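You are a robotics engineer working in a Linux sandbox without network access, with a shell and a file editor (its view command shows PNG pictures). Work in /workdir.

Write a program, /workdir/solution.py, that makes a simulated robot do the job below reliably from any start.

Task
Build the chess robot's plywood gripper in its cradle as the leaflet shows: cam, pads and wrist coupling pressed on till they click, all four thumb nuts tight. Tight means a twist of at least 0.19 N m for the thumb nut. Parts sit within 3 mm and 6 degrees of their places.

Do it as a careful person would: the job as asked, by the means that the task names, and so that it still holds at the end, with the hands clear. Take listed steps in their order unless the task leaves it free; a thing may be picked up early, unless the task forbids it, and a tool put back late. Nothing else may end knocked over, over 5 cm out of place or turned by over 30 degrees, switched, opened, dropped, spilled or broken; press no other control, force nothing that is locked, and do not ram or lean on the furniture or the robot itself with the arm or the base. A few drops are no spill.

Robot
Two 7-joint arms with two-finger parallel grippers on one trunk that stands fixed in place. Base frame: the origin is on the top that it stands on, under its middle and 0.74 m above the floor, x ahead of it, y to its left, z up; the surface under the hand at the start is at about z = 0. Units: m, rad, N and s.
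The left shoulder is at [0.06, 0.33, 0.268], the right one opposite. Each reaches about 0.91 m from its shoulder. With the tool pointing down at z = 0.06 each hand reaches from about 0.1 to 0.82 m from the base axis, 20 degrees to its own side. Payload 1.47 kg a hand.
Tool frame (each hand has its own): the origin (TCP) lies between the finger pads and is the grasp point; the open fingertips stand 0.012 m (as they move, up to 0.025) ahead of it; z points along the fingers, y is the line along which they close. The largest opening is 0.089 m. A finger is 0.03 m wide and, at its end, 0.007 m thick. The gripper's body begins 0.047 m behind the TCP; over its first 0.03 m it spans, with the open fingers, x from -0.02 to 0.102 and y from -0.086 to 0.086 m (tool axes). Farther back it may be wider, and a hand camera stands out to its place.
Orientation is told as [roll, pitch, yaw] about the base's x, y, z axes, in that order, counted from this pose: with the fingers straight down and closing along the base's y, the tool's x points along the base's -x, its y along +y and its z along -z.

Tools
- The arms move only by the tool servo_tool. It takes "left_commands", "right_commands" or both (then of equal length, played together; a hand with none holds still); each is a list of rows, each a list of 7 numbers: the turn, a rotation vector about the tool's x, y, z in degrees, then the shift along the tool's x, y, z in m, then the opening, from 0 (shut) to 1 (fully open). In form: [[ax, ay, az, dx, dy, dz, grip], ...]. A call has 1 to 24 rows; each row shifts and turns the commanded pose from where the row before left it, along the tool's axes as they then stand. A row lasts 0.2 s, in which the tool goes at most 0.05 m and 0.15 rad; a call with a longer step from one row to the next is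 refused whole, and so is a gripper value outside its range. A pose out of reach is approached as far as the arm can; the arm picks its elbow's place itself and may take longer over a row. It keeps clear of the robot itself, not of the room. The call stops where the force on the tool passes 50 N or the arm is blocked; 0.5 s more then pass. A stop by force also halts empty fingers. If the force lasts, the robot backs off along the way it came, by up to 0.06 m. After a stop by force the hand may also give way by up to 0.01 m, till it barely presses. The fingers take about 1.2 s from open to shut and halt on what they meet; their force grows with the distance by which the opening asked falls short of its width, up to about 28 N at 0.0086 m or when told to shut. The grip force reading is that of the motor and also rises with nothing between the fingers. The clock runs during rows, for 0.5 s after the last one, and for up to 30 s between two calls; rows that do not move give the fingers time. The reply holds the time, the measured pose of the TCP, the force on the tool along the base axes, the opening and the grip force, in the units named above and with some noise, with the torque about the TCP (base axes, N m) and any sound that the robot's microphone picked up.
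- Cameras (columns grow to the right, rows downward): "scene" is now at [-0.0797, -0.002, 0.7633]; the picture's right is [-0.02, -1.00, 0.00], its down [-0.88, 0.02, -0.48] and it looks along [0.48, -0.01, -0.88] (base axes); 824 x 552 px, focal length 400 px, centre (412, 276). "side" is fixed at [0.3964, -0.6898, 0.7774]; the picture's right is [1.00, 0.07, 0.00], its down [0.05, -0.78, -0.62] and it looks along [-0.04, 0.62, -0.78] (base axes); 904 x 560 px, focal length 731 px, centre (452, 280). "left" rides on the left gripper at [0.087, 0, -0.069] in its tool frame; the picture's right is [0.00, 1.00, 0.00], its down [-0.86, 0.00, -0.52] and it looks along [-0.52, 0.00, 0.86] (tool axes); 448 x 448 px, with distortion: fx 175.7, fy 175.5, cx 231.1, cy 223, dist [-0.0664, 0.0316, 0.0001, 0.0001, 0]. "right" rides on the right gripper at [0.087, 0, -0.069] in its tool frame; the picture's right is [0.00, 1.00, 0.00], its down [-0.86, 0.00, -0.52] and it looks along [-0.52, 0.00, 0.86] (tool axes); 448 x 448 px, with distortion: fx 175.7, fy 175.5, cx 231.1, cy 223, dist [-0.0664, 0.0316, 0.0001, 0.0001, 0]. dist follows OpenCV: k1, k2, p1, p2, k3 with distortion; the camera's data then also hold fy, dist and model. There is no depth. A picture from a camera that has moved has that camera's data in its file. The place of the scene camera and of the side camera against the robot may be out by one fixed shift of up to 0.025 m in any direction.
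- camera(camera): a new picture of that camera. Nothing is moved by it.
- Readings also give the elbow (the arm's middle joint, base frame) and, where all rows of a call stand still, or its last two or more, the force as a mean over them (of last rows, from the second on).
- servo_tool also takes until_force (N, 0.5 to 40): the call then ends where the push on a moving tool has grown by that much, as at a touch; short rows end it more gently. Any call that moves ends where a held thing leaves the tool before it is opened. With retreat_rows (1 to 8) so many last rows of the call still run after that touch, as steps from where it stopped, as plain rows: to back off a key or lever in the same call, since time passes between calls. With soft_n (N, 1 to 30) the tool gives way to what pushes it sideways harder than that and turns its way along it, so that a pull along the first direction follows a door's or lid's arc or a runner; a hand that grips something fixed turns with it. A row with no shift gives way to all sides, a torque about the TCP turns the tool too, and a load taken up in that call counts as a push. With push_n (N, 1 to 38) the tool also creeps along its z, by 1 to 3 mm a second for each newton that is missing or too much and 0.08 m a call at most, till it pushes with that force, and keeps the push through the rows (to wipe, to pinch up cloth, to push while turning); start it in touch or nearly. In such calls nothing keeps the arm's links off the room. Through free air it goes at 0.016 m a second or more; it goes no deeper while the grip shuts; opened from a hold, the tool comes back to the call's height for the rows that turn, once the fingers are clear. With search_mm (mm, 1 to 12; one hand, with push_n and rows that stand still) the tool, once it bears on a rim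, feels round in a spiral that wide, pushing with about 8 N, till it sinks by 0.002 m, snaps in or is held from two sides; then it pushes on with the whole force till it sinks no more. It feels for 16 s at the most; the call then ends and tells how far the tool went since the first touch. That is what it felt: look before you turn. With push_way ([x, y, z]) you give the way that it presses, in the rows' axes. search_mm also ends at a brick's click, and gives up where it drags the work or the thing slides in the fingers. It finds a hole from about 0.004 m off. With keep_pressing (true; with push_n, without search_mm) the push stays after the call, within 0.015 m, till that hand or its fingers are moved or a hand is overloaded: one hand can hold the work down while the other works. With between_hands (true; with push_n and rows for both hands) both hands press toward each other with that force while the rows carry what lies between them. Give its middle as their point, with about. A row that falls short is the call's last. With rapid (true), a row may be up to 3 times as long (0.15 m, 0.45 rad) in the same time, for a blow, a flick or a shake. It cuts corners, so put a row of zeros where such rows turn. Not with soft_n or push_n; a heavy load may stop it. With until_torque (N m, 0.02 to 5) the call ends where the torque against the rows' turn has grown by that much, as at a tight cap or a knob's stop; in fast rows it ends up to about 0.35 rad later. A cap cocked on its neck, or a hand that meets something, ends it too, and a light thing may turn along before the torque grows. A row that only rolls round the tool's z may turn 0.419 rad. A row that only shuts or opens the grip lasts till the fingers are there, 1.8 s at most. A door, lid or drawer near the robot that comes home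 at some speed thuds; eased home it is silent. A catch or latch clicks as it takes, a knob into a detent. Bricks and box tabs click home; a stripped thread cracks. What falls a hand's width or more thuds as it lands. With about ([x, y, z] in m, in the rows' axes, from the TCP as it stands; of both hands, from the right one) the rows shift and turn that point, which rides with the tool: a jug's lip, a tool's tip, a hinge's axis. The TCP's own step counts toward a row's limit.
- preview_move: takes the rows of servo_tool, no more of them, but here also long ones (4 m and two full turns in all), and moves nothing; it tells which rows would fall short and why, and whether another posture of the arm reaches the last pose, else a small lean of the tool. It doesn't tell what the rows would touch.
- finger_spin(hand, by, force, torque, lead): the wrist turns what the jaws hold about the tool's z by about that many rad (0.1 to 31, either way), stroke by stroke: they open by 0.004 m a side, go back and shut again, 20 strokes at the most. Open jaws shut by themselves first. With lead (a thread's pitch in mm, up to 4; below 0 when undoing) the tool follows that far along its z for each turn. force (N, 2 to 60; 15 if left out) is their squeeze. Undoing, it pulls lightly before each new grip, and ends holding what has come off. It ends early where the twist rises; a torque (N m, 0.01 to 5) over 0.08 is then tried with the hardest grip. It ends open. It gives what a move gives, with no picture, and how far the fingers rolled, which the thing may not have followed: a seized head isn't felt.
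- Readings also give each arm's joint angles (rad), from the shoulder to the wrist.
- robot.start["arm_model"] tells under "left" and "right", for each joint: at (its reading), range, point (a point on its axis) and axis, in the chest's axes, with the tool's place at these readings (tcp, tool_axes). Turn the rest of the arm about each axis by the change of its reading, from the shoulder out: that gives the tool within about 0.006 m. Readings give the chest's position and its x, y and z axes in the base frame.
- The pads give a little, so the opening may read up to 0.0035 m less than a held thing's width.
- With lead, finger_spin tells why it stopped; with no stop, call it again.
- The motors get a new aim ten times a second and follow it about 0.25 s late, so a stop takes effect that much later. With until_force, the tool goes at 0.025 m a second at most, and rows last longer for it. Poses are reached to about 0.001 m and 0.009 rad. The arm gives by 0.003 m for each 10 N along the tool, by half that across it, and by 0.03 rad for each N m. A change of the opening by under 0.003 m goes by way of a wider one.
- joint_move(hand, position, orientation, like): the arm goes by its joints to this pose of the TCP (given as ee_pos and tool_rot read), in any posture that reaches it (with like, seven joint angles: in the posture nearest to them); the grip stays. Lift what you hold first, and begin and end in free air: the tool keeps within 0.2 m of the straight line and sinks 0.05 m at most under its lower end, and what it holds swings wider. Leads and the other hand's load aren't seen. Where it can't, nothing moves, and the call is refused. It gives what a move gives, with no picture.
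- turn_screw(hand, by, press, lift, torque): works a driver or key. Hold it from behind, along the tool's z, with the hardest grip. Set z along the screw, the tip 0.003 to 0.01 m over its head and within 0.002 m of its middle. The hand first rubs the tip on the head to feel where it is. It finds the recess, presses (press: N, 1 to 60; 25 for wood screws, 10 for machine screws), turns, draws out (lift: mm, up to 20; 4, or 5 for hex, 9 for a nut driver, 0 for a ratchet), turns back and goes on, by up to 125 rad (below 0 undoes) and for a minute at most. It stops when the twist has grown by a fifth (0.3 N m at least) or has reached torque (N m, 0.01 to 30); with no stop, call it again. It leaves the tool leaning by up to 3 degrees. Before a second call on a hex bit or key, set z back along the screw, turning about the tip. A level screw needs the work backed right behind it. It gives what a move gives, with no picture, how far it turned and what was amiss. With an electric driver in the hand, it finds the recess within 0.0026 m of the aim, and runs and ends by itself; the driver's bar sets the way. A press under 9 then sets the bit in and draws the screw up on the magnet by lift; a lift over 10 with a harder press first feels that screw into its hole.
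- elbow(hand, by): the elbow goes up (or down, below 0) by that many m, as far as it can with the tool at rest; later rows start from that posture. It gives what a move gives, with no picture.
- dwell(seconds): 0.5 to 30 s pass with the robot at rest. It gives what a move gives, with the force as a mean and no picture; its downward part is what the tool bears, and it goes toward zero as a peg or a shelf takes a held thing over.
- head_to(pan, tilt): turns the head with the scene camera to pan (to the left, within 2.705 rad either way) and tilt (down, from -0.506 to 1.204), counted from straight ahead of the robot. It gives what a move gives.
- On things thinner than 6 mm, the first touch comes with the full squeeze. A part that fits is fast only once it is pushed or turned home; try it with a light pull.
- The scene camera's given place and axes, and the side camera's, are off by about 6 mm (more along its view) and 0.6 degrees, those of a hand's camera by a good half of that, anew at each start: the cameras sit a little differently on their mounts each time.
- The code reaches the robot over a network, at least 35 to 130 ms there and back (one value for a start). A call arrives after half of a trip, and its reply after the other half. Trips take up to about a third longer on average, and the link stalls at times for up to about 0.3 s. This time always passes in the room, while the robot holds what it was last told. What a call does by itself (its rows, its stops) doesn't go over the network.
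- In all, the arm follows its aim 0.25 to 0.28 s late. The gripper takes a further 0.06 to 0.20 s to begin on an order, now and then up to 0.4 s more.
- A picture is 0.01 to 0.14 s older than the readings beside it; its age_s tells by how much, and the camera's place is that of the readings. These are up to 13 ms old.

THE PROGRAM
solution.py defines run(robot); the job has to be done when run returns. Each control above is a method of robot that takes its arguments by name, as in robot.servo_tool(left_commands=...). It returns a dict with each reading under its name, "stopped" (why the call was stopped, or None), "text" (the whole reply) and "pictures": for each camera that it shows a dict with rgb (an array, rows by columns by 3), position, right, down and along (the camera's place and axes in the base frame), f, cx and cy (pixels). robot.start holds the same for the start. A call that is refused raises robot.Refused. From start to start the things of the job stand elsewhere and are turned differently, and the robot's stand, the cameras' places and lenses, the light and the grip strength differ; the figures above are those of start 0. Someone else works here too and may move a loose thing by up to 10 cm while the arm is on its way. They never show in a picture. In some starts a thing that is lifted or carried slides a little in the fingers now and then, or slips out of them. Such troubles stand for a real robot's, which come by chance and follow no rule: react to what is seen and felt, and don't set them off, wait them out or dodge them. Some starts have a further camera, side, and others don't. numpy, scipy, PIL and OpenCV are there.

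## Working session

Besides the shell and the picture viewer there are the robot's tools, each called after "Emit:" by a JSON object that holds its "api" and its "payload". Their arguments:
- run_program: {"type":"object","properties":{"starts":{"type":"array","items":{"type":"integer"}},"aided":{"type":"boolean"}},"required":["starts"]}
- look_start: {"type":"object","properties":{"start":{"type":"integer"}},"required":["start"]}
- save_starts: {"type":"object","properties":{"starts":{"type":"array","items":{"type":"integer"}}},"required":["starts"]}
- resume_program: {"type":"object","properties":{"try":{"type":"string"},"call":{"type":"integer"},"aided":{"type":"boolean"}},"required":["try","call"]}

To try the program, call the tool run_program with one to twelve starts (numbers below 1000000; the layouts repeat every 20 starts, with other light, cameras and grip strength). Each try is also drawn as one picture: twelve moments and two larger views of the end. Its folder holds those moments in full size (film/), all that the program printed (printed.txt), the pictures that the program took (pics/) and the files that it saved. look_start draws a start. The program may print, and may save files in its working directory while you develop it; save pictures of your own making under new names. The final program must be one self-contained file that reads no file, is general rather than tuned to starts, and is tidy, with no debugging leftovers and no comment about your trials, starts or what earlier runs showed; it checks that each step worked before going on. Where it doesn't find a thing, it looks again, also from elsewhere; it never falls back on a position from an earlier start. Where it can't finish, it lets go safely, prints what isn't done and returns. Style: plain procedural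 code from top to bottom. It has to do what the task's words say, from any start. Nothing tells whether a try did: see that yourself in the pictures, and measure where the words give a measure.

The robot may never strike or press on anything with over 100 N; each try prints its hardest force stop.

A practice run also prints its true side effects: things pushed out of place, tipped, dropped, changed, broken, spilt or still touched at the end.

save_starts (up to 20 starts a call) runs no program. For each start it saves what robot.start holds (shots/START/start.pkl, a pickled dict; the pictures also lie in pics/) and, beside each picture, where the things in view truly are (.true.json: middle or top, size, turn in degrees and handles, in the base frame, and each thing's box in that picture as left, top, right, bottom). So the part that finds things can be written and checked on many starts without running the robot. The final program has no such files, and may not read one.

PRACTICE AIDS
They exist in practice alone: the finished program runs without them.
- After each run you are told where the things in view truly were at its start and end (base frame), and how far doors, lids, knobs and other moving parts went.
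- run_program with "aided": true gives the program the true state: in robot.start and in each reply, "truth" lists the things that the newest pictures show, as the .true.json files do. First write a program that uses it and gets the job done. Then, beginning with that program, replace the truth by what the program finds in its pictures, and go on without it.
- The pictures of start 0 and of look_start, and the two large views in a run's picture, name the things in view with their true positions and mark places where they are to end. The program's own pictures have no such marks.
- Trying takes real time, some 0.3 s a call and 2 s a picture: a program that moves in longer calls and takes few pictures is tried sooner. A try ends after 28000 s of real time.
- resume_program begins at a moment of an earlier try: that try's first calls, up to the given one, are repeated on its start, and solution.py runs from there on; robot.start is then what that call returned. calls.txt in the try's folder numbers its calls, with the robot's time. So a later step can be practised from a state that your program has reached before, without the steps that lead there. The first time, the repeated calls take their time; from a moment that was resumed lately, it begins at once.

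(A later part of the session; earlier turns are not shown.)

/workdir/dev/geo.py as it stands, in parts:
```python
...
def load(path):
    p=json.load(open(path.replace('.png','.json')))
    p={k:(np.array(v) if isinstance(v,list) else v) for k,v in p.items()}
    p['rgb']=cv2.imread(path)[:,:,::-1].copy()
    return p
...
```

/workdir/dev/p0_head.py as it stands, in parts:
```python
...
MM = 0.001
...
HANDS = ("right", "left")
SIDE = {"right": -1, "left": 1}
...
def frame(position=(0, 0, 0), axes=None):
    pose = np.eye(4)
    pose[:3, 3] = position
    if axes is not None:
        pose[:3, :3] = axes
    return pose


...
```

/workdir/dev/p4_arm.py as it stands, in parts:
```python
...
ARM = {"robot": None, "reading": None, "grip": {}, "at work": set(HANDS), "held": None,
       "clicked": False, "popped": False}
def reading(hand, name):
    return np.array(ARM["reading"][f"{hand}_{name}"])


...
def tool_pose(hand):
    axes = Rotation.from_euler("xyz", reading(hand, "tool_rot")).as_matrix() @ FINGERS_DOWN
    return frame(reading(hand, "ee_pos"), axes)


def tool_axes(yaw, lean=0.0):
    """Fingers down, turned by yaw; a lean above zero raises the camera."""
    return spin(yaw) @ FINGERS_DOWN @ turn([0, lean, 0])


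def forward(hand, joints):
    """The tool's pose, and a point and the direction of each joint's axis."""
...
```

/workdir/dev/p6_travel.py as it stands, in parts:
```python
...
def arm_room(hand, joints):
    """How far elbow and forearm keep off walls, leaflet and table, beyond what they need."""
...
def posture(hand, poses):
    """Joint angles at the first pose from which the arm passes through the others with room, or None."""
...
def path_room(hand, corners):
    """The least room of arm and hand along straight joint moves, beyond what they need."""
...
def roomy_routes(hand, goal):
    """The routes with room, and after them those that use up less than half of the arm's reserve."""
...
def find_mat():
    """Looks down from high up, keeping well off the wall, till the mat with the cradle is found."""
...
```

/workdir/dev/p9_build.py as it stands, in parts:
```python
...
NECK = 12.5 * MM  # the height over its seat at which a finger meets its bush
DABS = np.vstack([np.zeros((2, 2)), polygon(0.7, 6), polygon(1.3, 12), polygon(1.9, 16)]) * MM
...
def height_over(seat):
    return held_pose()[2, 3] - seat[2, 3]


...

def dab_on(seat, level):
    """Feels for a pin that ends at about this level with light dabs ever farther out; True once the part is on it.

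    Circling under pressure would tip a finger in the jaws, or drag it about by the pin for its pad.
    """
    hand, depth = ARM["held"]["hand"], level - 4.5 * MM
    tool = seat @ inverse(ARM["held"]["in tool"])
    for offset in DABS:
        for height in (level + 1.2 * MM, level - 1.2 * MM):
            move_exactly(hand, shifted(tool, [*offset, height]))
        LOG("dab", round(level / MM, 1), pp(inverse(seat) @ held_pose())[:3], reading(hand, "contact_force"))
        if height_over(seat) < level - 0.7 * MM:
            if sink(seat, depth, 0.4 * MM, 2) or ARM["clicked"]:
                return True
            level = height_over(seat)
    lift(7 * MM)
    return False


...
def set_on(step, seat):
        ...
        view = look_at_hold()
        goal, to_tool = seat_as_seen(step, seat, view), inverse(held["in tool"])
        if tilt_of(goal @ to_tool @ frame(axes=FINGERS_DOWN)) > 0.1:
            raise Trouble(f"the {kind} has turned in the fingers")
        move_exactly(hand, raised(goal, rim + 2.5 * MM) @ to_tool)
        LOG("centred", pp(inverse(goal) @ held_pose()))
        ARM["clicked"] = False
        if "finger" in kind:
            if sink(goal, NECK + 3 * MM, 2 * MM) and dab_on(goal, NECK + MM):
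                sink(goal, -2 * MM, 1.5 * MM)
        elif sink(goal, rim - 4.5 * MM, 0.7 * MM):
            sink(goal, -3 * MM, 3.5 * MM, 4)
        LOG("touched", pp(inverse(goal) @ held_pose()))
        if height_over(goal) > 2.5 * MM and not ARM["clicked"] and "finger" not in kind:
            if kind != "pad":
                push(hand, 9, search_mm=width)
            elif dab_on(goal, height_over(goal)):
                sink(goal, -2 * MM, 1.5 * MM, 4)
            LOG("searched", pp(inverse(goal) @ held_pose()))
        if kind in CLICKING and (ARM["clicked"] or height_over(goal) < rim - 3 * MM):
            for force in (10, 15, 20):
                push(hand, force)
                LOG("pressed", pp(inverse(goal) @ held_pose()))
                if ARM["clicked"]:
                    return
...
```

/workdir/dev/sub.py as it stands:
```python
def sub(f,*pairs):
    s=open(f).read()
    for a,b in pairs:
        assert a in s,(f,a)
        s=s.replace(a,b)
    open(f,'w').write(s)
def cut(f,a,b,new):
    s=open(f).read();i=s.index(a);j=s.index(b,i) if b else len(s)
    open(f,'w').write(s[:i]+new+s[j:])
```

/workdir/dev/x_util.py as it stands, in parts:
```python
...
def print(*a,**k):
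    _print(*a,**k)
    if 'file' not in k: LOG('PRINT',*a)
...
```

```bash
cd /workdir/dev; sed -n '1,/^def viewpoint/p' p6_travel.py; sed -n '/^def arm_/,$p' p5_room.py
```

```text
# ---------------------------------------------------------------- free space and travel

TRAVEL_HEIGHT = 0.2
HUBS = ((0.34, 0.16), (0.44, 0.05), (0.42, -0.15), (0.47, 0.2))  # x, and y toward the arm's own side
TABLE = make_shape([box(-300, 900, -900, 900, -90, 0)], step=0.3)
WALLS = make_shape([box(-900, 600, 570, 900, -90, 1200), box(330, 600, -900, 900, -90, 1200)], step=0.3)
TRAYS = make_shape([box(-215, 215, -700, -416, -14, 15), box(-210, 210, -700, -460, 15, 35)], step=0.01)
TRAY_RIM = make_shape([box(-212, 212, -423, -418, -14, 14)]
                      + [box(x - 9, x + 9, -700, -418, -14, 14) for x in (-203, 3, 203)], step=0.01)
LEAFLET = make_shape([prism([(-3, 0), (131, 285), (200, 285), (200, 0)], -223, 223)], step=0.02)
PEGS = make_shape([disc(3, 0, 9, (-85, -120 - 58 * number)) for number in range(4)]
                  + [disc(3, 0, 6, at) for at in itertools.product((-27, 63), (-130, -220))])
LETTERING = make_shape([box(-191, -177, 236, 343, -1, 0)], step=0.01)
TRUNK = make_shape([box(-150, 112, -45, 45, 0, 70)] + [solid for y in (330, -330) for solid in (
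    disc(68, 0, 190, (60, y)), oval(78, 122, 190, 350, (60, y)))], step=0.03)


def obstacles(without=None, ground=True):
    """Shapes and poses of all that stands about but one thing, with or without table and mat."""
    fixed = [entry for name, entry in ROOM["fixed"].items() if ground or name not in ("table", "mat")]
    return fixed + ROOM["felt"] + [(SHAPES[thing["kind"]], thing["pose"]) for thing in THINGS if thing is not without]


def is_clear(shape, pose, margin, without=None):
    return all(gap_between(shape, pose, *obstacle) >= margin for obstacle in obstacles(without))


def arm_room(hand, joints):
    """How far elbow and forearm keep off walls, leaflet and table, beyond what they need."""
    _, points, axes = forward(hand, joints)
    links = np.array([points[3] + 0.11 * axes[3], points[3] - 0.11 * axes[3], points[4]])
    gaps = [depth_outside(shape["solids"], apply(inverse(pose), links)).min()
            for shape, pose in (ROOM["fixed"]["walls"], ROOM["fixed"]["leaflet"])]
    return min(min(gaps) - 0.085, links[:, 2].min() - 0.14)


def line_between(start, end):
    count = int(np.linalg.norm(end[:3, 3] - start[:3, 3]) / 0.06) + 1
    vector = turn_of(start[:3, :3].T @ end[:3, :3])
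    return [frame(start[:3, 3] + share * (end[:3, 3] - start[:3, 3]), start[:3, :3] @ turn(share * vector))
            for share in np.arange(1, count + 1) / count]


def out_of_reach(hand, tool):
    """Notes a pose that a hand does not get to, so that it is not tried again."""
    ROOM["barred"].append((hand, tool))
    return Trouble(f"the {hand} hand does not get there")


def posture(hand, poses):
    """Joint angles at the first pose from which the arm passes through the others with room, or None."""
    for (other, tool), pose in itertools.product(ROOM["barred"], poses):
        if other == hand and gap(tool, pose) < 0.02 and np.abs(tool - pose).max() < 0.5:
            return None
    line = [poses[0]] + [pose for pair in zip(poses, poses[1:]) for pose in line_between(*pair)]
    for swivel in (0, 0.3, -0.3, 0.6, -0.6, 0.9, -0.9):
        chain = [None]
        for pose in line:
            chain.append(solve_joints(hand, pose, swivel, chain[-1]))
            if chain[-1] is None or arm_room(hand, chain[-1]) < 0:
                break
        else:
            return chain[1]
    return None


def station_over(tool):
    """A pose at travel height, well off the arms' columns, from which the tool is reached in a line."""
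    station = raised(tool, max(0, TRAVEL_HEIGHT - tool[2, 3]))
    for hand in HANDS:
        outward = (station[:3, 3] - shoulder(hand)) * [1, 1, 0]
        station = shifted(station, unit(outward) * max(0, 0.25 - np.linalg.norm(outward)))
    return station


def path_room(hand, corners):
    """The least room of arm and hand along straight joint moves, beyond what they need."""
    moving, least = [(hand_at(reading(hand, "opening")), frame())], 1.0
    if ARM["held"] and ARM["held"]["hand"] == hand:
        moving.append((SHAPES[ARM["held"]["thing"]["kind"]], ARM["held"]["in tool"]))
    for start, end in zip(corners, corners[1:]):
        for share in np.linspace(0, 1, int(np.abs(end - start).max() / 0.25) + 3)[1:-1]:
            joints = start + share * (end - start)
            tool = forward(hand, joints)[0]
            gaps = [gap_between(shape, tool @ offset, *ROOM["fixed"][name])
                    for shape, offset in moving for name in ("walls", "leaflet", "trunk")]
            least = min(least, arm_room(hand, joints), min(gaps) - 0.01, tool[2, 3] - TRAVEL_HEIGHT + 0.035)
    return least


def joint_line(hand, goal, target):
    """Goes to the goal's joint angles in pieces so short that the arm keeps to the straight joint path."""
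    start = reading(hand, "joint angles")
    upright = min(start[3], goal[3]) < 1.6 and min(start[1], goal[1]) < -0.7
    count = int(np.abs(goal - start)[:6].max() / (0.35 if upright else 1.0)) + 1
    for piece in range(1, count + 1):
        joints = start + (goal - start) * piece / count
        move_joints(hand, target if piece == count and target is not None else forward(hand, joints)[0], joints)


def routes_to(hand, goal):
    """Ways to these joint angles: directly, by postures over the middle, or with the elbow first swung inward."""
    yield [goal]
    here = reading(hand, "joint angles")
    spots = HUBS if ARM["at work"] == {hand} else HUBS[:1]
    hubs = [solve_joints(hand, frame([x, SIDE[hand] * y, 0.33], tool_axes(-SIDE[hand] * 2.5)), swivel)
            for x, y in spots for swivel in (0, 0.3, 0.6, -0.3, -0.6)]
    hubs = [hub[:6] for hub in hubs if hub is not None and arm_room(hand, hub) >= 0]
    for hub in hubs:
        yield [np.r_[hub, (here[6] + goal[6]) / 2], goal]
    first = max((np.r_[hub, here[6]] for hub in hubs), key=lambda hub: min(path_room(hand, [here, hub]), 0))
    last = max((np.r_[hub, goal[6]] for hub in hubs), key=lambda hub: min(path_room(hand, [hub, goal]), 0))
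    yield [first, last, goal]
    if arm_room(hand, here) < 0:
        for route in ([goal], [first, goal], [first, last, goal]):
            yield [here + [-0.6, 0, 0.6, 0, 0, 0, 0], *route]


def roomy_routes(hand, goal):
    """The routes with room, and after them those that use up less than half of the arm's reserve."""
    narrow = []
    for route in routes_to(hand, goal):
        here = reading(hand, "joint angles")
        room = path_room(hand, [here, *route])
        if room > -3 * MM:
            yield route
        elif room > min(arm_room(hand, here), 0) - 0.03:
            narrow.append((room, route))
    for _, route in sorted(narrow, key=lambda entry: -entry[0]):
        yield route


def travel(hand, goal, target=None):
    """Takes the arm to these joint angles; False where no route serves."""
    for route in itertools.islice(roomy_routes(hand, goal), 3):
        try:
            for joints in route:
                joint_line(hand, joints, target if joints is goal else None)
            return True
        except ARM["robot"].Refused:
            continue
    return False


def rise(hand):
    """Lifts the tool to travel height."""
    for _ in range(3):
        station = station_over(tool_pose(hand))
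        if gap(station, tool_pose(hand)) < 5 * MM or move(hand, station):
            return
        check_hold()
    raise Trouble(f"the {hand} hand is stuck")


def stow(hand):
    """Raises an arm over its own column, out of the other's way."""
    if hand in ARM["at work"]:
        postures = [np.array([outward, -0.9, 0, 1.4, 0, 1.5, 0]) for outward in (0, -0.15, -0.3)]
        goal = max(postures, key=lambda joints: min(arm_room(hand, joints), 0))
        rise(hand)
        for _ in range(2):
            if np.abs(reading(hand, "joint angles") - goal).max() > 0.2 and not travel(hand, goal):
                raise Trouble(f"the {hand} arm does not get out of the way")
        ARM["at work"].remove(hand)


def go_to(hand, tool, then=(), opening=None):
    """Brings the tool to a pose from above, in a posture that also suits the poses that follow."""
    station = station_over(tool)
    joints = posture(hand, [station, tool, *then])
    if joints is None:
        raise Trouble(f"the {hand} arm does not reach")
    stow(HANDS[1 - HANDS.index(hand)])
    ARM["at work"].add(hand)
    rise(hand)
    if opening is not None and abs(opening - ARM["grip"][hand] * WIDEST) > MM:
        set_opening(hand, opening)
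    if travel(hand, joints, station) and not np.allclose(station, tool):
        move(hand, tool, 0.025, rest=1, within=3.5 * MM)
    check_hold()
    if gap(tool_pose(hand), tool) > 6 * MM:
        raise out_of_reach(hand, tool)


def can_go(hand, tool, opening, margin=0.01, then=()):
    shape = hand_at(opening)
    poses = [station_over(tool), tool]
    return posture(hand, [*poses, *then]) is not None and all(is_clear(shape, pose, margin) for pose in poses)


def viewpoint(target, distance, yaw, lean, row):
```

Emit:
{"api": "save_starts", "payload": {"starts": [248,300,301,302,303,304,305,306,307,308,309,310,311,312,313,314,315,316,317,318]}}

```text
shots/248: start.pkl, pics/000_scene.true.json, pics/000_right.true.json, pics/000_left.true.json, pics/000_side.true.json
shots/300: start.pkl, pics/000_scene.true.json, pics/000_right.true.json, pics/000_left.true.json, pics/000_side.true.json
shots/301: start.pkl, pics/000_scene.true.json, pics/000_right.true.json, pics/000_left.true.json, pics/000_side.true.json
shots/302: start.pkl, pics/000_scene.true.json, pics/000_right.true.json, pics/000_left.true.json, pics/000_side.true.json
shots/303: start.pkl, pics/000_scene.true.json, pics/000_right.true.json, pics/000_left.true.json, pics/000_side.true.json
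shots/304: start.pkl, pics/000_scene.true.json, pics/000_right.true.json, pics/000_left.true.json, pics/000_side.true.json
shots/305: start.pkl, pics/000_scene.true.json, pics/000_right.true.json, pics/000_left.true.json, pics/000_side.true.json
shots/306: start.pkl, pics/000_scene.true.json, pics/000_right.true.json, pics/000_left.true.json, pics/000_side.true.json
shots/307: start.pkl, pics/000_scene.true.json, pics/000_right.true.json, pics/000_left.true.json, pics/000_side.true.json
shots/308: start.pkl, pics/000_scene.true.json, pics/000_right.true.json, pics/000_left.true.json, pics/000_side.true.json
shots/309: start.pkl, pics/000_scene.true.json, pics/000_right.true.json, pics/000_left.true.json, pics/000_side.true.json
shots/310: start.pkl, pics/000_scene.true.json, pics/000_right.true.json, pics/000_left.true.json, pics/000_side.true.json
shots/311: start.pkl, pics/000_scene.true.json, pics/000_right.true.json, pics/000_left.true.json, pics/000_side.true.json
shots/312: start.pkl, pics/000_scene.true.json, pics/000_right.true.json, pics/000_left.true.json, pics/000_side.true.json
shots/313: start.pkl, pics/000_scene.true.json, pics/000_right.true.json, pics/000_left.true.json, pics/000_side.true.json
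shots/314: start.pkl, pics/000_scene.true.json, pics/000_right.true.json, pics/000_left.true.json, pics/000_side.true.json
shots/315: start.pkl, pics/000_scene.true.json, pics/000_right.true.json, pics/000_left.true.json, pics/000_side.true.json
shots/316: start.pkl, pics/000_scene.true.json, pics/000_right.true.json, pics/000_left.true.json, pics/000_side.true.json
shots/317: start.pkl, pics/000_scene.true.json, pics/000_right.true.json, pics/000_left.true.json, pics/000_side.true.json
shots/318: start.pkl, pics/000_scene.true.json, pics/000_right.true.json, pics/000_left.true.json, pics/000_side.true.json
```

```bash
cd /workdir/dev; cat > t103.py <<'E'
import glob,re,ast
for f in sorted(glob.glob('/workdir/runs/040_*/log.txt')):
    on=False;out=[];d=[]
    for l in open(f):
        w=l.split()
        if len(w)<3: continue
        if w[2]=='fit': on=w[3]=='pad'
        if not on: continue
        v=[float(x) for x in re.findall(r'-?\d+\.\d*',l.partition('[')[2])]
        if w[2]=='dab': d.append(v[2]);continue
        if d and w[2]!='!': print(' dabs',len(d),d[:2],d[-2:],end='');d=[]
        if w[2]=='fit': print('\n##',f.split('/')[3],w[0],end='')
        if w[2]=='refit' and 'finger' in l: print('\n  see f',v[0:2],v[5],v[6:8],end='')
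        if w[2]=='refit' and w[3]=='pad' : print(' p',v[7],end='')
        if w[2]=='TRIAL': print(' TRIAL',v[:2],re.findall(r"finger', \[[^\]]*\], (-?[\d.]+)",l),end='')
        if w[2] in('first','dabbed'): print(' ',w[2],w[3],v[:3],end='')
        if w[2] in('touched','searched','pressed'): print(' ',w[2][0].upper(),v[:3],end='')
        if 'snap' in l: print(' SNAP',end='')
        if w[2]=='PRINT': print(' ',' '.join(w[3:]),end='');on=False
E
python t103.py | cut -c1-250
```

```text
## 040_start247 684.2 p 0.81 p 0.37 p 0.45
  see f [0.1, 0.1] -2.3 [0.23, 0.65] TRIAL [-0.2, -0.8] ['-92.0', '-90.0']  first True [1.1, -1.8, 6.0] p 0.47 p 0.46
  see f [-0.3, -0.3] -1.5 [0.22, 0.62] TRIAL [1.2, -0.1] ['-91.0', '-90.0']  first False [0.7, 1.6, 10.2] dabs 2 [9.5, 6.8] [9.5, 6.8]  dabbed True [0.7, 0.7, 6.4] p 0.49 p 0.49
  see f [-0.1, 0.4] -0.8 [0.26, 0.66] TRIAL [1.6, -0.1] ['-91.0', '-90.0']  first False [1.0, 0.5, 10.3] dabs 36 [9.9, 10.1] [10.3, 10.3]  dabbed False [2.8, 2.0, 15.1] p 0.51 p 0.52
  see f [-0.5, -0.2] 4.2 [0.24, 0.66]  T [-0.8, 0.5, 10.1] dabs 1 [8.6] [8.6]  S [-0.4, -0.3, -0.4]  P [-0.5, 1.0, -0.6]  P [-0.8, 1.9, -0.9]  P [-0.8, 2.7, -1.3] p 0.48 p 0.48
  see f [0.3, -0.4] 2.6 [0.2, 0.55] p 0.41 p 0.45
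  see f [-0.2, -0.2] 2.1 [0.23, 0.6]  Trying again, as the pad does not click this way up.
## 040_start247 912.3 p 0.75 p 0.38 p 0.4
  see f [0.2, -0.1] 2.2 [0.29, 0.63] SNAP  T [-1.0, -0.5, 0.4]  P [-1.1, -0.7, 0.2] p 0.68  The pad is on, with a click.
## 040_start247 1070.6 p 0.88 p 0.47 p 0.49
  see f [-0.2, 0.0] 0.1 [0.58, 0.61] TRIAL [-0.0, -0.8] ['-87.0', '-90.0']  first True [1.4, -1.0, 6.2] p 0.47 p 0.47
  see f [0.1, -0.1] 0.3 [0.56, 0.69] TRIAL [0.7, -1.0] ['-87.0', '-90.0']  first True [2.0, -1.1, 7.0] p 0.46 p 0.46
  see f [0.4, -0.2] 0.5 [0.47, 0.65] TRIAL [-1.5, -0.5] ['-87.0', '-89.0']  first False [-0.9, -1.2, 9.7] dabs 36 [9.7, 9.6] [9.4, 9.6]  dabbed False [0.4, 0.3, 13.5] p 0.54 p 0.54
  see f [-0.4, 0.2] -4.3 [0.32, 0.61] SNAP  T [0.1, 0.2, -0.6]  P [0.4, -0.2, -0.8] p 0.72  The pad is on, with a click.
## 040_start253 704.6 p 0.91 p 0.59 p 0.61
  see f [0.1, -0.6] -3.1 [0.34, 0.73] TRIAL [0.4, -0.7] ['-93.0', '-90.0']  first True [0.8, -0.9, 6.8] p 0.65 p 0.66
  see f [0.1, -0.1] -2.1 [0.29, 0.76] TRIAL [-1.0, -0.6] ['-92.0', '-90.0']  first False [-1.2, -0.4, 11.0] dabs 2 [10.5, 10.2] [10.5, 10.2]  dabbed True [-0.8, -1.2, 5.9] p 0.68 p 0.68
  see f [-0.3, -0.0] -0.1 [0.43, 0.46] TRIAL [1.2, -1.0] ['-91.0', '-90.0']  first False [1.8, -0.3, 11.0] dabs 36 [10.7, 10.8] [10.7, 10.9]  dabbed False [3.2, -1.3, 16.8] p 0.65 p 0.65
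  see f [-0.9, 0.1] 3.5 [0.27, 0.64]  T [0.2, 0.1, 9.6] SNAP dabs 1 [8.8] [8.8]  S [0.8, 0.1, 0.1]  P [1.1, 0.8, -0.0] p 0.83  The pad is on, with a click.
## 040_start253 823.1 p 0.88 p 0.53 p 0.55
  see f [0.5, -0.2] 0.3 [0.43, 0.76] TRIAL [-0.4, 0.7] ['-87.0', '-90.0']  first True [-0.3, 1.4, 6.4] p 0.51 p 0.53
  see f [-0.5, 0.2] -0.4 [0.34, 0.62] TRIAL [0.9, 0.8] ['-87.0', '-91.0']  first False [1.1, 1.2, 10.4] dabs 6 [10.5, 9.9] [9.4, 8.0]  dabbed True [-0.5, 1.0, 6.5] p 0.52 p 0.53
  see f [-0.6, -0.3] -1.5 [0.21, 0.44] TRIAL [1.4, 0.7] ['-87.0', '-92.0']  first False [1.5, 1.2, 10.2] dabs 36 [10.2, 10.1] [9.9, 10.0]  dabbed False [1.8, 0.9, 16.0] p 0.54 p 0.55
  see f [-0.6, -0.1] -5.8 [0.29, 0.63]  T [0.0, 0.2, 8.9] SNAP dabs 1 [7.8] [7.8]  S [0.2, -0.2, -0.1]  P [0.6, -0.5, -0.4] p 0.78  The pad is on, with a click.
## 040_start254 802.6 p 0.8 p 0.44 p 0.48
  see f [-0.1, 0.8] -0.8 [0.23, 0.63] TRIAL [-0.4, 0.7] ['-90.0', '-90.0']  first True [-0.5, 0.5, 6.1] p 0.48 p 0.5
  see f [-0.3, 0.1] -1.8 [0.22, 0.36] TRIAL [0.9, 0.8] ['-90.0', '-90.0']  first False [0.5, 1.2, 10.3] dabs 36 [10.3, 10.4] [10.1, 10.3]  dabbed False [2.0, 1.3, 15.7] p 0.45 p 0.46
  see f [-1.0, 1.0] 3.1 [0.33, 0.69] TRIAL [1.4, 0.7] ['-87.0', '-90.0']  first False [0.6, 1.2, 9.4] dabs 3 [9.3, 9.6] [9.6, 8.1]  dabbed True [1.8, 1.2, 4.2] p 0.46 p 0.49
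  see f [0.4, 0.9] 3.2 [0.45, 0.69] SNAP  T [0.1, 0.2, -0.5]  P [0.2, 0.8, -0.8] p 0.74  The pad is on, with a click.
## 040_start254 969.5 p 0.11  Trying again, as the pad is not where it was seen.
## 040_start254 1006.4 p 0.9 p 0.46 p 0.49
  see f [0.2, 0.3] -0.4 [0.37, 0.63] TRIAL [-0.6, 0.6] ['-87.0', '-90.0']  first True [-0.5, 0.5, 6.9] p 0.48 p 0.49
  see f [-0.3, 0.1] -0.2 [0.53, 0.64] TRIAL [-1.2, 0.2] ['-87.0', '-90.0']  first False [-0.6, 0.1, 9.7] dabs 1 [8.0] [8.0]  dabbed True [-1.1, 0.5, 5.5] p 0.48 p 0.51
  see f [0.2, -0.0] 0.0 [0.5, 0.51] TRIAL [-0.9, 1.3] ['-87.0', '-90.0']  first True [-0.1, 1.8, 6.5] p 0.51 p 0.52
  see f [0.0, 0.0] 6.0 [0.33, 0.38]  T [-0.4, -0.2, 8.2] dabs 26 [8.0, 8.2] [5.0, 3.9]  S [0.1, 1.9, 3.6]  P [0.7, 2.2, 3.4]  P [0.7, 2.3, 3.4]  P [0.8, 2.4, 3.3] p 0.71 p 0.74
  see f [-0.3, -0.2] 6.3 [0.28, 0.37]  T [0.6, 0.2, 1.6]  P [0.9, 1.0, 0.9]  P [1.0, 1.0, 0.8]  P [1.2, 1.3, 0.7] p 0.61 p 0.63
  see f [-0.0, 0.2] -6.3 [0.33, 0.39] p 0.76 p 0.78
  see f [-0.1, -0.1] -1.9 [0.25, 0.39]  T [-0.3, -0.1, 7.6] dabs 27 [7.3, 7.5] [4.2, 3.8]  S [-0.7, 2.1, -1.2]  P [-0.2, 2.4, -1.3]  P [0.0, 2.7, -1.1]  P [0.0, 2.7, -1.1] p 0.5 p 0.51
  see f [-0.1, -0.1] 4.1 [0.29, 0.42]  Trying again, as the pad does not go on.
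## 040_start255 583.6 p 0.87  Trying again, as the fingers missed the pad.
## 040_start255 627.6 p 0.89 p 0.55 p 0.57
  see f [-0.0, 0.3] -2.1 [0.26, 0.63] TRIAL [-0.6, 0.6] ['-91.0', '-90.0']  first False [-0.7, 0.9, 10.4] dabs 36 [10.4, 10.4] [10.2, 10.3]  dabbed False [1.0, 0.3, 16.2] p 0.63 p 0.63
  see f [-0.2, 0.3] 2.0 [0.31, 0.62] TRIAL [-1.2, 0.2] ['-87.0', '-90.0']  first False [-0.5, 0.4, 9.0] dabs 3 [9.6, 8.5] [8.5, 8.0]  dabbed True [-0.5, 0.5, 4.7] p 0.63 p 0.64
  see f [-0.6, 0.3] 1.8 [0.26, 0.55] TRIAL [-0.9, 1.3] ['-87.0', '-90.0']  first False [-0.8, 1.2, 10.5] dabs 36 [10.4, 10.5] [10.4, 10.3]  dabbed False [1.1, 0.2, 15.6] p 0.58 p 0.58
  see f [-0.3, 0.8] 7.2 [0.28, 0.66] SNAP  T [1.1, 0.7, 0.1]  P [1.2, 0.9, -0.1] p 0.76  The pad is on, with a click.
## 040_start255 871.2 p 0.87 p 0.6 p 0.62
  see f [0.4, 0.4] -0.6 [0.31, 0.69] TRIAL [-0.3, 0.7] ['-82.0', '-90.0']  first False [-0.7, 0.9, 9.0] dabs 1 [8.0] [8.0]  dabbed True [-0.6, 0.5, 4.5] p 0.6 p 0.59
  see f [-0.4, 0.4] -0.6 [0.24, 0.67] TRIAL [1.0, 0.6] ['-82.0', '-90.0']  first False [1.1, 1.7, 11.7] dabs 36 [11.7, 11.6] [11.5, 11.6]  dabbed False [2.1, 1.4, 17.7] p 0.58 p 0.59
  see f [-0.2, -0.1] 4.2 [0.29, 0.6] TRIAL [0.6, -1.5] ['-82.0', '-85.0']  first False [1.1, -1.1, 10.8] dabs 5 [10.9, 10.9] [10.7, 9.2]  dabbed True [0.3, -1.3, 6.6] p 0.58 p 0.59
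  see f [-0.2, 0.1] 7.9 [0.35, 0.52]  T [0.2, -0.0, 2.1]  P [0.0, 0.6, 1.2]  P [-0.1, 1.5, 1.0]  P [-0.0, 1.7, 0.9] p 0.56 p 0.57
  see f [0.1, -0.0] 6.1 [0.35, 0.42] p 0.47 p 0.66
  see f [0.2, -0.2] 6.3 [0.31, 0.39] p 0.7 p 0.7
  see f [0.1, -0.2] 0.3 [0.27, 0.4] p 0.37 p 0.55
  see f [-0.1, 0.1] -4.2 [0.31, 0.35] p 0.42 p 0.54
  see f [-0.3, -0.1] 0.1 [0.25, 0.34]  Trying again, as the pad does not click this way up.
```

```bash
cd /workdir/dev; sed -n '/^def place_room/,/^def calibration_views/p' p6_travel.py; cat > t104.py <<'E'
exec(open('/workdir/dev/devlib.py').read())
import pickle,types
def LOG(*a): pass
for f in sorted(glob.glob('/workdir/shots/*/start.pkl'),key=lambda f:int(f.split('/')[3])):
    s=pickle.load(open(f,'rb'));ARM['robot']=types.SimpleNamespace(start=s);ARM['reading']=s;ARM['at work']=set(HANDS)
    class Stop(Exception): pass
    def views_from(*a): raise Stop
    try: find_mat()
    except Stop: pass
    h='left';here=reading(h,'joint angles')
    postures = [np.array([outward, -0.9, 0, 1.4, 0, 1.5, 0]) for outward in (0, -0.15, -0.3)]
    goal = max(postures, key=lambda joints: min(arm_room(h, joints), 0))
    r=next(roomy_routes(h,goal),None)
    print(f.split('/')[3],tool_pose(h)[:3,3].round(3),here.round(2),'arm',round(arm_room(h,here),3),None if r is None else (len(r),round(path_room(h,[here,*r]),3)))
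E
OMP_NUM_THREADS=1 python t104.py
```

```text
def place_room(base):
    """Sets the zones to keep off about the base plate's pose."""
    ROOM["base"] = base
    THINGS[:] = [{"kind": "plate", "pose": base, "seat": base, "step": 0, "sure": 1.0}]
    ROOM["fixed"].update(table=(TABLE, frame()), mat=(MAT, base), cradle=(CRADLE, base), trays=(TRAYS, base),
                         pegs=(PEGS, base), trunk=(TRUNK, frame()), walls=(WALLS, base))


def place_leaflet(foot):
    ROOM["fixed"]["leaflet"] = (LEAFLET, foot @ frame(axes=turn([np.pi / 2, 0, 0])))


def survey_views(hand, shift=0.0):
    """Pictures of this hand's half of the table, from both sides."""
    side, base = SIDE[hand], ROOM["base"]
    spots = [(30, 110, 90), (30, 240, 90), (30, 370, 90), (-120, 370, 90), (-140, 240, 90), (-150, 110, 90),
             (-120, 190, 10), (-100, 330, 35), (20, 360, 180), (-130, 120, 180), (-150, 90, -90), (-110, 330, -90),
             (30, 330, -90)]
    return views_from(hand, [frame(apply(base, [x * MM + shift, (side * y + 15) * MM + shift, 0.165]),
                                   tool_axes(np.radians(side * yaw), 0.1)) for x, y, yaw in spots])


def calibration_views(hand):
0 [0.404 0.227 0.295] [ 0.65 -0.43 -0.29  2.24 -0.13  1.31 -2.73] arm -0.094 (2, np.float64(-0.08))
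1 [0.38  0.265 0.311] [ 0.69 -0.57 -0.37  2.28 -0.2   1.4  -2.74] arm -0.124 (3, np.float64(-0.103))
2 [0.375 0.37  0.313] [-0.74 -0.63  0.45  2.29  0.26  1.44  2.74] arm 0.054 (1, np.float64(0.005))
3 [0.342 0.19  0.342] [ 0.79 -0.57 -0.24  2.22 -0.13  1.48 -2.54] arm -0.117 (2, np.float64(-0.1))
4 [0.329 0.213 0.363] [ 0.66 -0.63 -0.16  2.2  -0.1   1.56 -2.62] arm -0.116 (3, np.float64(-0.093))
5 [0.342 0.191 0.358] [ 0.81 -0.57 -0.25  2.17 -0.13  1.53 -2.53] arm -0.118 (2, np.float64(-0.101))
6 [0.394 0.243 0.277] [ 0.35 -0.45 -0.08  2.33 -0.04  1.26 -2.85] arm -0.072 (2, np.float64(-0.053))
7 [0.388 0.252 0.284] [ 0.54 -0.5  -0.25  2.33 -0.12  1.3  -2.79] arm -0.098 (2, np.float64(-0.08))
8 [0.404 0.225 0.301] [ 0.65 -0.42 -0.29  2.22 -0.12  1.33 -2.73] arm -0.093 (2, np.float64(-0.078))
9 [0.458 0.448 0.284] [-1.14 -0.3   0.76  2.1   0.22  1.28  2.67] arm -0.018 (3, np.float64(-0.001))
10 [0.462 0.218 0.306] [ 1.24 -0.34 -0.84  2.03 -0.25  1.35 -2.65] arm -0.104 (2, np.float64(-0.1))
11 [0.396 0.24  0.285] [ 0.63 -0.47 -0.3   2.3  -0.14  1.29 -2.74] arm -0.102 (2, np.float64(-0.085))
12 [0.373 0.273 0.324] [ 0.62 -0.59 -0.33  2.26 -0.18  1.44 -2.77] arm -0.121 (3, np.float64(-0.098))
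13 [0.436 0.281 0.334] [ 0.94 -0.44 -0.65  2.07 -0.26  1.44 -2.76] arm -0.125 (2, np.float64(-0.115))
14 [0.343 0.189 0.336] [ 1.08 -0.63 -0.44  2.23 -0.25  1.5  -2.41] arm -0.144 (2, np.float64(-0.132))
15 [0.384 0.513 0.312] [-0.77 -0.37  0.22  2.16  0.08  1.35  2.55] arm -0.076 (3, np.float64(-0.011))
16 [0.356 0.163 0.32 ] [ 0.51 -0.47  0.    2.22  0.    1.39 -2.63] arm -0.073 (2, np.float64(-0.055))
17 [0.459 0.22  0.32 ] [ 1.19 -0.33 -0.79  2.   -0.24  1.38 -2.66] arm -0.102 (2, np.float64(-0.097))
18 [0.408 0.218 0.259] [ 1.43 -0.66 -0.9   2.29 -0.52  1.34 -2.36] arm -0.171 (2, np.float64(-0.169))
19 [0.402 0.362 0.337] [-0.91 -0.59  0.6   2.15  0.32  1.5   2.72] arm 0.065 (1, np.float64(0.02))
56 [0.458 0.275 0.262] [ 0.57 -0.27 -0.39  2.2  -0.11  1.19 -2.91] arm -0.076 (2, np.float64(-0.066))
248 [0.471 0.31  0.265] [ 1.46  1.17 -2.05  2.07  0.98  1.76  2.38] arm 0.139 None
300 [0.405 0.224 0.314] [ 0.87 -0.46 -0.46  2.18 -0.2   1.38 -2.65] arm -0.114 (2, np.float64(-0.101))
301 [0.405 0.224 0.277] [ 0.65 -0.42 -0.3   2.29 -0.12  1.26 -2.73] arm -0.092 (2, np.float64(-0.078))
302 [0.37  0.385 0.309] [-0.78 -0.64  0.44  2.31  0.26  1.43  2.69] arm 0.043 (2, np.float64(0.019))
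303 [0.392 0.247 0.288] [ 0.61 -0.49 -0.3   2.31 -0.14  1.31 -2.75] arm -0.104 (2, np.float64(-0.087))
304 [0.409 0.217 0.283] [ 0.9  -0.44 -0.49  2.25 -0.21  1.29 -2.64] arm -0.111 (2, np.float64(-0.1))
305 [0.427 0.177 0.256] [ 0.68 -0.27 -0.26  2.22 -0.07  1.18 -2.69] arm -0.063 (2, np.float64(-0.053))
306 [0.339 0.196 0.356] [ 0.34 -0.57  0.08  2.19  0.04  1.52 -2.74] arm -0.07 (2, np.float64(-0.046))
307 [0.403 0.228 0.332] [ 0.88 -0.47 -0.46  2.14 -0.2   1.43 -2.65] arm -0.116 (2, np.float64(-0.103))
308 [0.335 0.203 0.358] [ 0.76 -0.61 -0.22  2.2  -0.13  1.54 -2.56] arm -0.121 (2, np.float64(-0.103))
309 [0.495 0.438 0.321] [-1.41 -0.24  1.05  1.89  0.21  1.38  2.73] arm -0.012 (3, np.float64(0.001))
310 [0.402 0.229 0.3  ] [ 0.64 -0.44 -0.29  2.24 -0.13  1.32 -2.73] arm -0.095 (2, np.float64(-0.08))
311 [0.412 0.212 0.286] [ 0.83 -0.4  -0.43  2.23 -0.17  1.29 -2.66] arm -0.101 (2, np.float64(-0.089))
312 [0.344 0.187 0.344] [ 0.78 -0.56 -0.23  2.21 -0.12  1.48 -2.54] arm -0.114 (2, np.float64(-0.097))
313 [0.4   0.233 0.314] [ 0.64 -0.45 -0.29  2.21 -0.13  1.37 -2.74] arm -0.097 (2, np.float64(-0.081))
314 [0.474 0.233 0.254] [ 1.4  -0.36 -1.05  2.13 -0.33  1.22 -2.64] arm -0.116 (2, np.float64(-0.114))
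315 [0.426 0.506 0.282] [-0.8  -0.26  0.31  2.14  0.08  1.25  2.62] arm -0.074 (3, np.float64(-0.002))
316 [0.36  0.155 0.341] [ 0.46 -0.44  0.05  2.14  0.02  1.44 -2.64] arm -0.064 (2, np.float64(-0.046))
317 [0.333 0.205 0.364] [ 0.66 -0.6  -0.16  2.18 -0.09  1.56 -2.61] arm -0.111 (3, np.float64(-0.09))
318 [0.378 0.266 0.319] [ 1.13 -0.72 -0.65  2.24 -0.41  1.51 -2.51] arm -0.178 (2, np.float64(-0.164))
```

```bash
cd /workdir/dev; grep -E "checked|==== step 15|pads " ../runs/040_start253/log.txt | cut -c1-150; cat > /tmp/ed.py <<'E'
from sub import *
sub('p9_build.py',
('def dab_on(seat, level):','def dab_on(seat, level, offsets):'),
('    for offset in DABS:','    for offset in offsets:'),
('dab_on(goal, NECK + MM)','dab_on(goal, NECK + MM, DABS)'),
('dab_on(goal, height_over(goal)):','dab_on(goal, height_over(goal), DABS[:8]):'),
)
sub('p6_travel.py',
('''def routes_to(hand, goal):
    """Ways to these joint angles: directly, by postures over the middle, or with the elbow first swung inward."""
''','''def straight_way(hand, start, end):
    """Postures from one to another, each bent so that the tool's point keeps to the straight line."""
    route = np.linspace(start, end, 7)
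    for joints, spot in zip(route, np.linspace(forward(hand, start)[0][:3, 3], forward(hand, end)[0][:3, 3], 7)):
        for _ in range(4):
            pose, points, axes = forward(hand, joints)
            joints += np.linalg.pinv(np.cross(axes, pose[:3, 3] - points).T) @ (spot - pose[:3, 3])
    return list(route[1:])


def routes_to(hand, goal):
    """Ways to these joint angles: directly, by postures over the middle, or with the elbow first swung inward."""
'''),
('''            yield [here + [-0.6, 0, 0.6, 0, 0, 0, 0], *route]
''','''            yield [here + [-0.6, 0, 0.6, 0, 0, 0, 0], *route]
    for hub in hubs[:5]:
        yield [*straight_way(hand, here, np.r_[hub, here[6]]), last, goal]
'''))
E
PYTHONPATH=. python /tmp/ed.py; sed -n '/^def find_mat/,$p' p6_travel.py p7_find.py | head -32; cat > t105.py <<'E'
exec(open('/workdir/dev/devlib.py').read())
import pickle,types
def LOG(*a): pass
s=pickle.load(open('/workdir/shots/248/start.pkl','rb'));ARM['robot']=types.SimpleNamespace(start=s);ARM['reading']=s;ARM['at work']=set(HANDS)
class Stop(Exception): pass
def views_from(*a): raise Stop
try: find_mat()
except Stop: pass
h='left';here=reading(h,'joint angles');print(reading('right','joint angles'),reading('right','ee_pos'),reading('left','elbow'),reading('right','elbow'))
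goal = np.array([0, -0.9, 0, 1.4, 0, 1.5, 0])
for r in routes_to(h,goal): print(len(r),round(path_room(h,[here,*r]),3))
for j in np.linspace(here,goal,6): print(forward(h,j)[0][:3,3].round(2),round(arm_room(h,j),2))
r=next(roomy_routes(h,goal))
for j in r: T,p,a=forward(h,j);print(j.round(2),T[:3,3].round(2),T[:3,2].round(2),'elbow',p[3].round(2),round(arm_room(h,j),2))
E
OMP_NUM_THREADS=1 python t105.py
```

```text
 972.4   30 pads [array([ 0., -3.]), array([-0.1, 10.1])] [('grip pad', [302.0, -3.0, 68.0], 20.0, 0), ('grip pad', [302.0, -38.0, 68.0], -22.0, 0)]
1003.7   31 pads [array([ 0.1, -2.7]), array([0.4, 0.5])] [('grip pad', [303.0, -3.0, 68.0], 22.0, 0), ('grip pad', [303.0, -47.0, 68.0], -20.0, 0)]
1021.8   31 pads [array([-1.,  1.]), array([0.4, 0.5])] [('grip pad', [302.0, 1.0, 68.0], 21.0, 0), ('grip pad', [303.0, -47.0, 68.0], -20.0, 0)]
1249.4   42 ==== step 15 cover round 26 calls 898
1273.4   42 checked plate 0.65 1271
1273.4   42 checked servo 0.68 204
1273.4   43 checked cam 0.8 490
1273.4   43 checked bush 0.77 44
1273.4   43 checked bush 0.72 40
1273.4   43 checked left finger 0.82 923
1273.4   44 checked right finger 0.81 918
1273.4   44 checked collar 0.7 344
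1273.4   44 checked collar 0.74 339
1273.4   45 checked pad 0.85 366
1273.4   46 checked pad 0.85 373
1273.4   46 checked spacer 0.71 474
1273.4   46 checked spacer 0.7 467
1273.4   46 checked spacer 0.73 451
1273.4   46 checked spacer 0.73 412
def find_mat():
    """Looks down from high up, keeping well off the wall, till the mat with the cradle is found."""
    ROOM["fixed"].update(trunk=(TRUNK, frame()), walls=(WALLS, frame([0.4, -0.09, 0])))
    place_leaflet(frame([0.5, 0, 0]))
    views = []
    for x, height in ((0.38, 0.33), (0.32, 0.4), (0.44, 0.4)):
        views += views_from("right", [frame([x, y, height], tool_axes(-0.3)) for y in (-0.14, 0.1)])
        base = find_base(views)
        if base is not None:
            return base
    raise Trouble("the mat with the cradle is not to be seen")


# ---------------------------------------------------------------- finding the parts

VOXEL = 3 * MM
FLAT = np.array([3 * MM, 3 * MM, 0.1 * MM, 1e-5, 1e-5, 0.1])  # how freely a fit may shift and turn a pose
FREE = np.array([3 * MM, 3 * MM, 2 * MM, 0.2, 0.2, 0.2])
ON_SIDE, ON_END, OVER = turn([np.pi / 2, 0, 0]), turn([0, np.pi / 2, 0]), turn([np.pi, 0, 0])
RESTS = {  # the ways in which each kind can lie on a flat surface, besides upright
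    "servo": [ON_SIDE, ON_SIDE.T, ON_END, ON_END.T], "bush": [ON_SIDE], "collar": [ON_SIDE], "pad": [ON_SIDE],
    "spacer": [ON_SIDE], "nut": [ON_SIDE, OVER], "coupling": [ON_SIDE],
}
PALE = ("white", "grey")
FAMILIES = {("orange",): ["coupling"], ("red",): ["pad"], ("blue",): ["servo"], ("brass",): ["bush"],
            ("wood",): ["cover", "left finger", "right finger", "bush"],
            PALE: ["cam", "spacer", "nut", "collar", "servo"]}
TINTS = {kind: colours for colours, kinds in FAMILIES.items() for kind in kinds}
TINTS.update(servo=("blue", *PALE), nut=("grey",), collar=("grey",), bush=("brass", "wood"), plate=("wood",))
CLICKING = ("cam", "pad", "coupling")
REVERSIBLE = ("cam", "collar", "pad", "spacer", "coupling")
ROUND = ("bush", "collar", "pad", "spacer", "nut", "coupling")
[ 1.031 -0.401 -0.361  2.037 -0.14   1.485 -2.433] [ 0.3688 -0.131   0.3571] [0.1335 0.077  0.4082] [ 0.0411 -0.3978  0.5569]
1 -0.089
2 -0.052
3 -0.052
8 -0.064
[0.47 0.31 0.26] 0.14
[0.48 0.34 0.21] 0.04
[0.5  0.33 0.25] -0.01
[0.51 0.35 0.4 ] -0.07
[0.43 0.37 0.61] -0.09
[0.22 0.33 0.8 ] -0.05Traceback (most recent call last):
  File "/workdir/dev/t105.py", line 13, in <module>
    r=next(roomy_routes(h,goal))
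StopIteration
```

View /workdir/shots/248/pics/000_side.png

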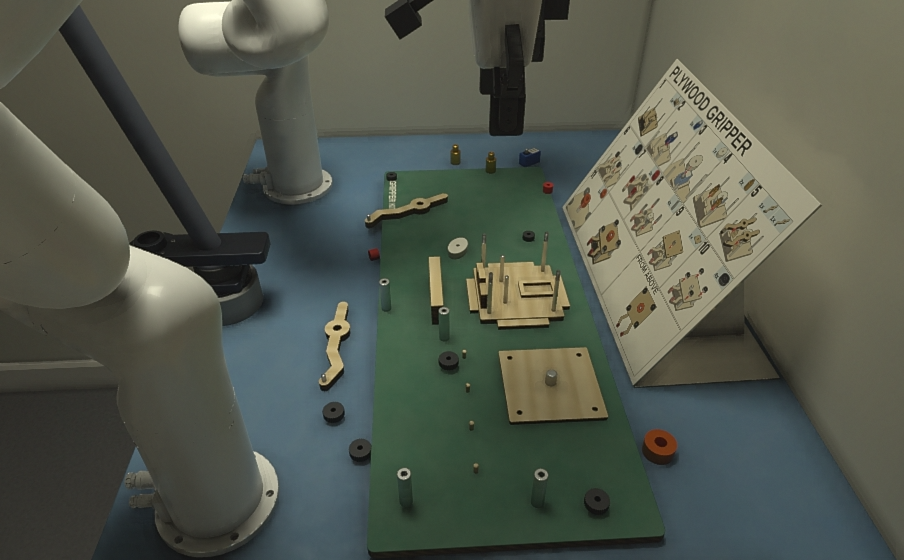

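```bash
cd /workdir/dev; sed -i 's/^goal = .*/goal = max([np.array([o, -0.9, 0, 1.4, 0, 1.5, 0]) for o in (0,-0.15,-0.3)],key=lambda j:min(arm_room(h,j),0));print(goal,arm_room(h,goal))/' t105.py; OMP_NUM_THREADS=1 python t105.py; cat > t106.py <<'E'
exec(open('/workdir/dev/devlib.py').read())
import pickle,types
def LOG(*a): pass
s=pickle.load(open('/workdir/shots/248/start.pkl','rb'));ARM['robot']=types.SimpleNamespace(start=s);ARM['reading']=dict(s)
class Stop(Exception): pass
def views_from(*a): raise Stop
try: find_mat()
except Stop: pass
rng=np.random.default_rng(0)
for h in HANDS:
    ARM['at work']=set(HANDS) if h=='left' else {h}
    low,high=np.transpose(s['arm_model'][h]['range']);n=0;bad=0;lens=[]
    if h=='left': goal=max([np.array([o, -0.9, 0, 1.4, 0, 1.5, 0]) for o in (0,-0.15,-0.3)],key=lambda j:min(arm_room(h,j),0))
    else: t=frame([0.38,-0.14,0.33],tool_axes(-0.3));goal=posture(h,[t,t])
    while n<60:
        target=frame([rng.uniform(.33,.5),SIDE[h]*rng.uniform(.13,.45),rng.uniform(.25,.36)],tool_axes(0));j=rng.uniform(low,high)
        j[4]*=0.3;j[5]=1.3
        for _ in range(60):
            pose,points,axes=forward(h,j);e=np.r_[target[:3,3]-pose[:3,3],0.3*cv2.Rodrigues(target[:3,:3]@pose[:3,:3].T)[0][:,0]]
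            st=np.linalg.pinv(np.vstack([np.cross(axes,pose[:3,3]-points).T,0.3*axes.T]))@e;j=np.clip(j+st*min(1,.4/np.abs(st).max()),low,high)
            if np.linalg.norm(e)<1e-3: break
        if np.linalg.norm(e)>1e-3 or arm_room(h,j)<-0.12 or points[3][2]<0.33 or abs(j[4])>1.5: continue
        n+=1;ARM['reading'][f'{h}_joint angles']=j
        r=next(roomy_routes(h,goal),None)
        if r is None: bad+=1;print(h,'NONE',target[:3,3].round(2),j.round(2),round(arm_room(h,j),3),[(len(r),round(float(path_room(h,[j,*r])),3)) for r in routes_to(h,goal)][-8:])
        else: lens.append(len(r))
    print(h,bad,np.bincount(lens))
E
time OMP_NUM_THREADS=1 python t106.py
```

```text
[ 1.031 -0.401 -0.361  2.037 -0.14   1.485 -2.433] [ 0.3688 -0.131   0.3571] [0.1335 0.077  0.4082] [ 0.0411 -0.3978  0.5569]
[-0.3 -0.9  0.   1.4  0.   1.5  0. ] 0.017879799091053153
1 -0.135
2 -0.052
3 -0.052
8 -0.064
[0.47 0.31 0.26] 0.14
[0.47 0.37 0.21] 0.02
[0.49 0.39 0.25] -0.06
[0.5  0.43 0.4 ] -0.11
[0.41 0.46 0.61] -0.08
[0.21 0.38 0.8 ] 0.02
right 0 [ 0 48 12]
left NONE [0.48 0.23 0.26] [ 2.06  0.41 -1.98  2.09  0.4   1.24  3.05] 0.072 [(1, -0.114), (2, -0.072), (3, -0.072), (8, -0.091)]
left NONE [0.35 0.41 0.33] [ 1.47  1.13 -2.39  2.22  0.7   1.84  2.07] 0.057 [(1, -0.175), (2, -0.113), (3, -0.114), (8, -0.109)]
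left NONE [0.49 0.15 0.34] [-2.83  0.03 -3.05  1.77  0.    1.41 -2.74] -0.019 [(1, -0.175), (2, -0.22), (3, -0.22), (2, -0.175), (3, -0.205), (4, -0.205), (8, -0.078)]
left NONE [0.34 0.44 0.3 ] [ 2.87  0.62  3.05  2.38 -0.05  1.38  2.81] -0.023 [(1, -0.238), (2, -0.242), (3, -0.242), (2, -0.244), (3, -0.23), (4, -0.23), (8, -0.131)]
left NONE [0.4  0.25 0.33] [ 3.05  0.47 -2.9   2.16  0.11  1.43 -3.02] -0.023 [(1, -0.142), (2, -0.089), (3, -0.089), (2, -0.123), (3, -0.076), (4, -0.076), (8, -0.132)]
left NONE [0.45 0.17 0.35] [ 2.27  0.41 -2.13  1.86  0.34  1.51 -3.05] 0.059 [(1, -0.121), (2, -0.076), (3, -0.076), (8, -0.091)]
left NONE [0.44 0.26 0.27] [ 2.41  0.43 -2.35  2.2   0.31  1.27  3.05] 0.046 [(1, -0.126), (2, -0.08), (3, -0.08), (8, -0.114)]
left NONE [0.36 0.23 0.29] [ 1.92  1.26 -2.3   2.26  0.83  1.87  2.56] 0.174 [(1, -0.115), (2, -0.054), (3, -0.054), (8, -0.072)]
left NONE [0.45 0.23 0.29] [ 1.65  1.17 -2.11  2.04  0.95  1.82  2.56] 0.181 [(1, -0.12), (2, -0.05), (3, -0.05), (8, -0.063)]
left NONE [0.43 0.2  0.3 ] [ 2.68  0.37 -2.47  2.13  0.24  1.32 -3.02] 0.02 [(1, -0.134), (2, -0.086), (3, -0.086), (8, -0.114)]
left NONE [0.4  0.23 0.32] [ 2.1   0.86 -2.25  2.13  0.63  1.63  2.81] 0.175 [(1, -0.112), (2, -0.06), (3, -0.06), (8, -0.088)]
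left NONE [0.43 0.14 0.27] [ 2.63  0.35 -2.26  2.13  0.28  1.25 -2.9 ] 0.034 [(1, -0.132), (2, -0.081), (3, -0.081), (8, -0.101)]
left NONE [0.46 0.15 0.3 ] [ 1.97  0.67 -1.92  1.92  0.62  1.5   3.05] 0.148 [(1, -0.1), (2, -0.06), (3, -0.06), (8, -0.07)]
left NONE [0.39 0.4  0.35] [ 1.94  0.71 -2.47  2.14  0.42  1.59  2.49] 0.044 [(1, -0.165), (2, -0.069), (3, -0.069), (8, -0.112)]
left 14 [ 0 22 15  6  0  0  0  0  3]Traceback (most recent call last):
  File "/workdir/dev/t105.py", line 13, in <module>
    r=next(roomy_routes(h,goal))
StopIteration

real	0m10.693s
user	0m10.664s
sys	0m0.028s
```

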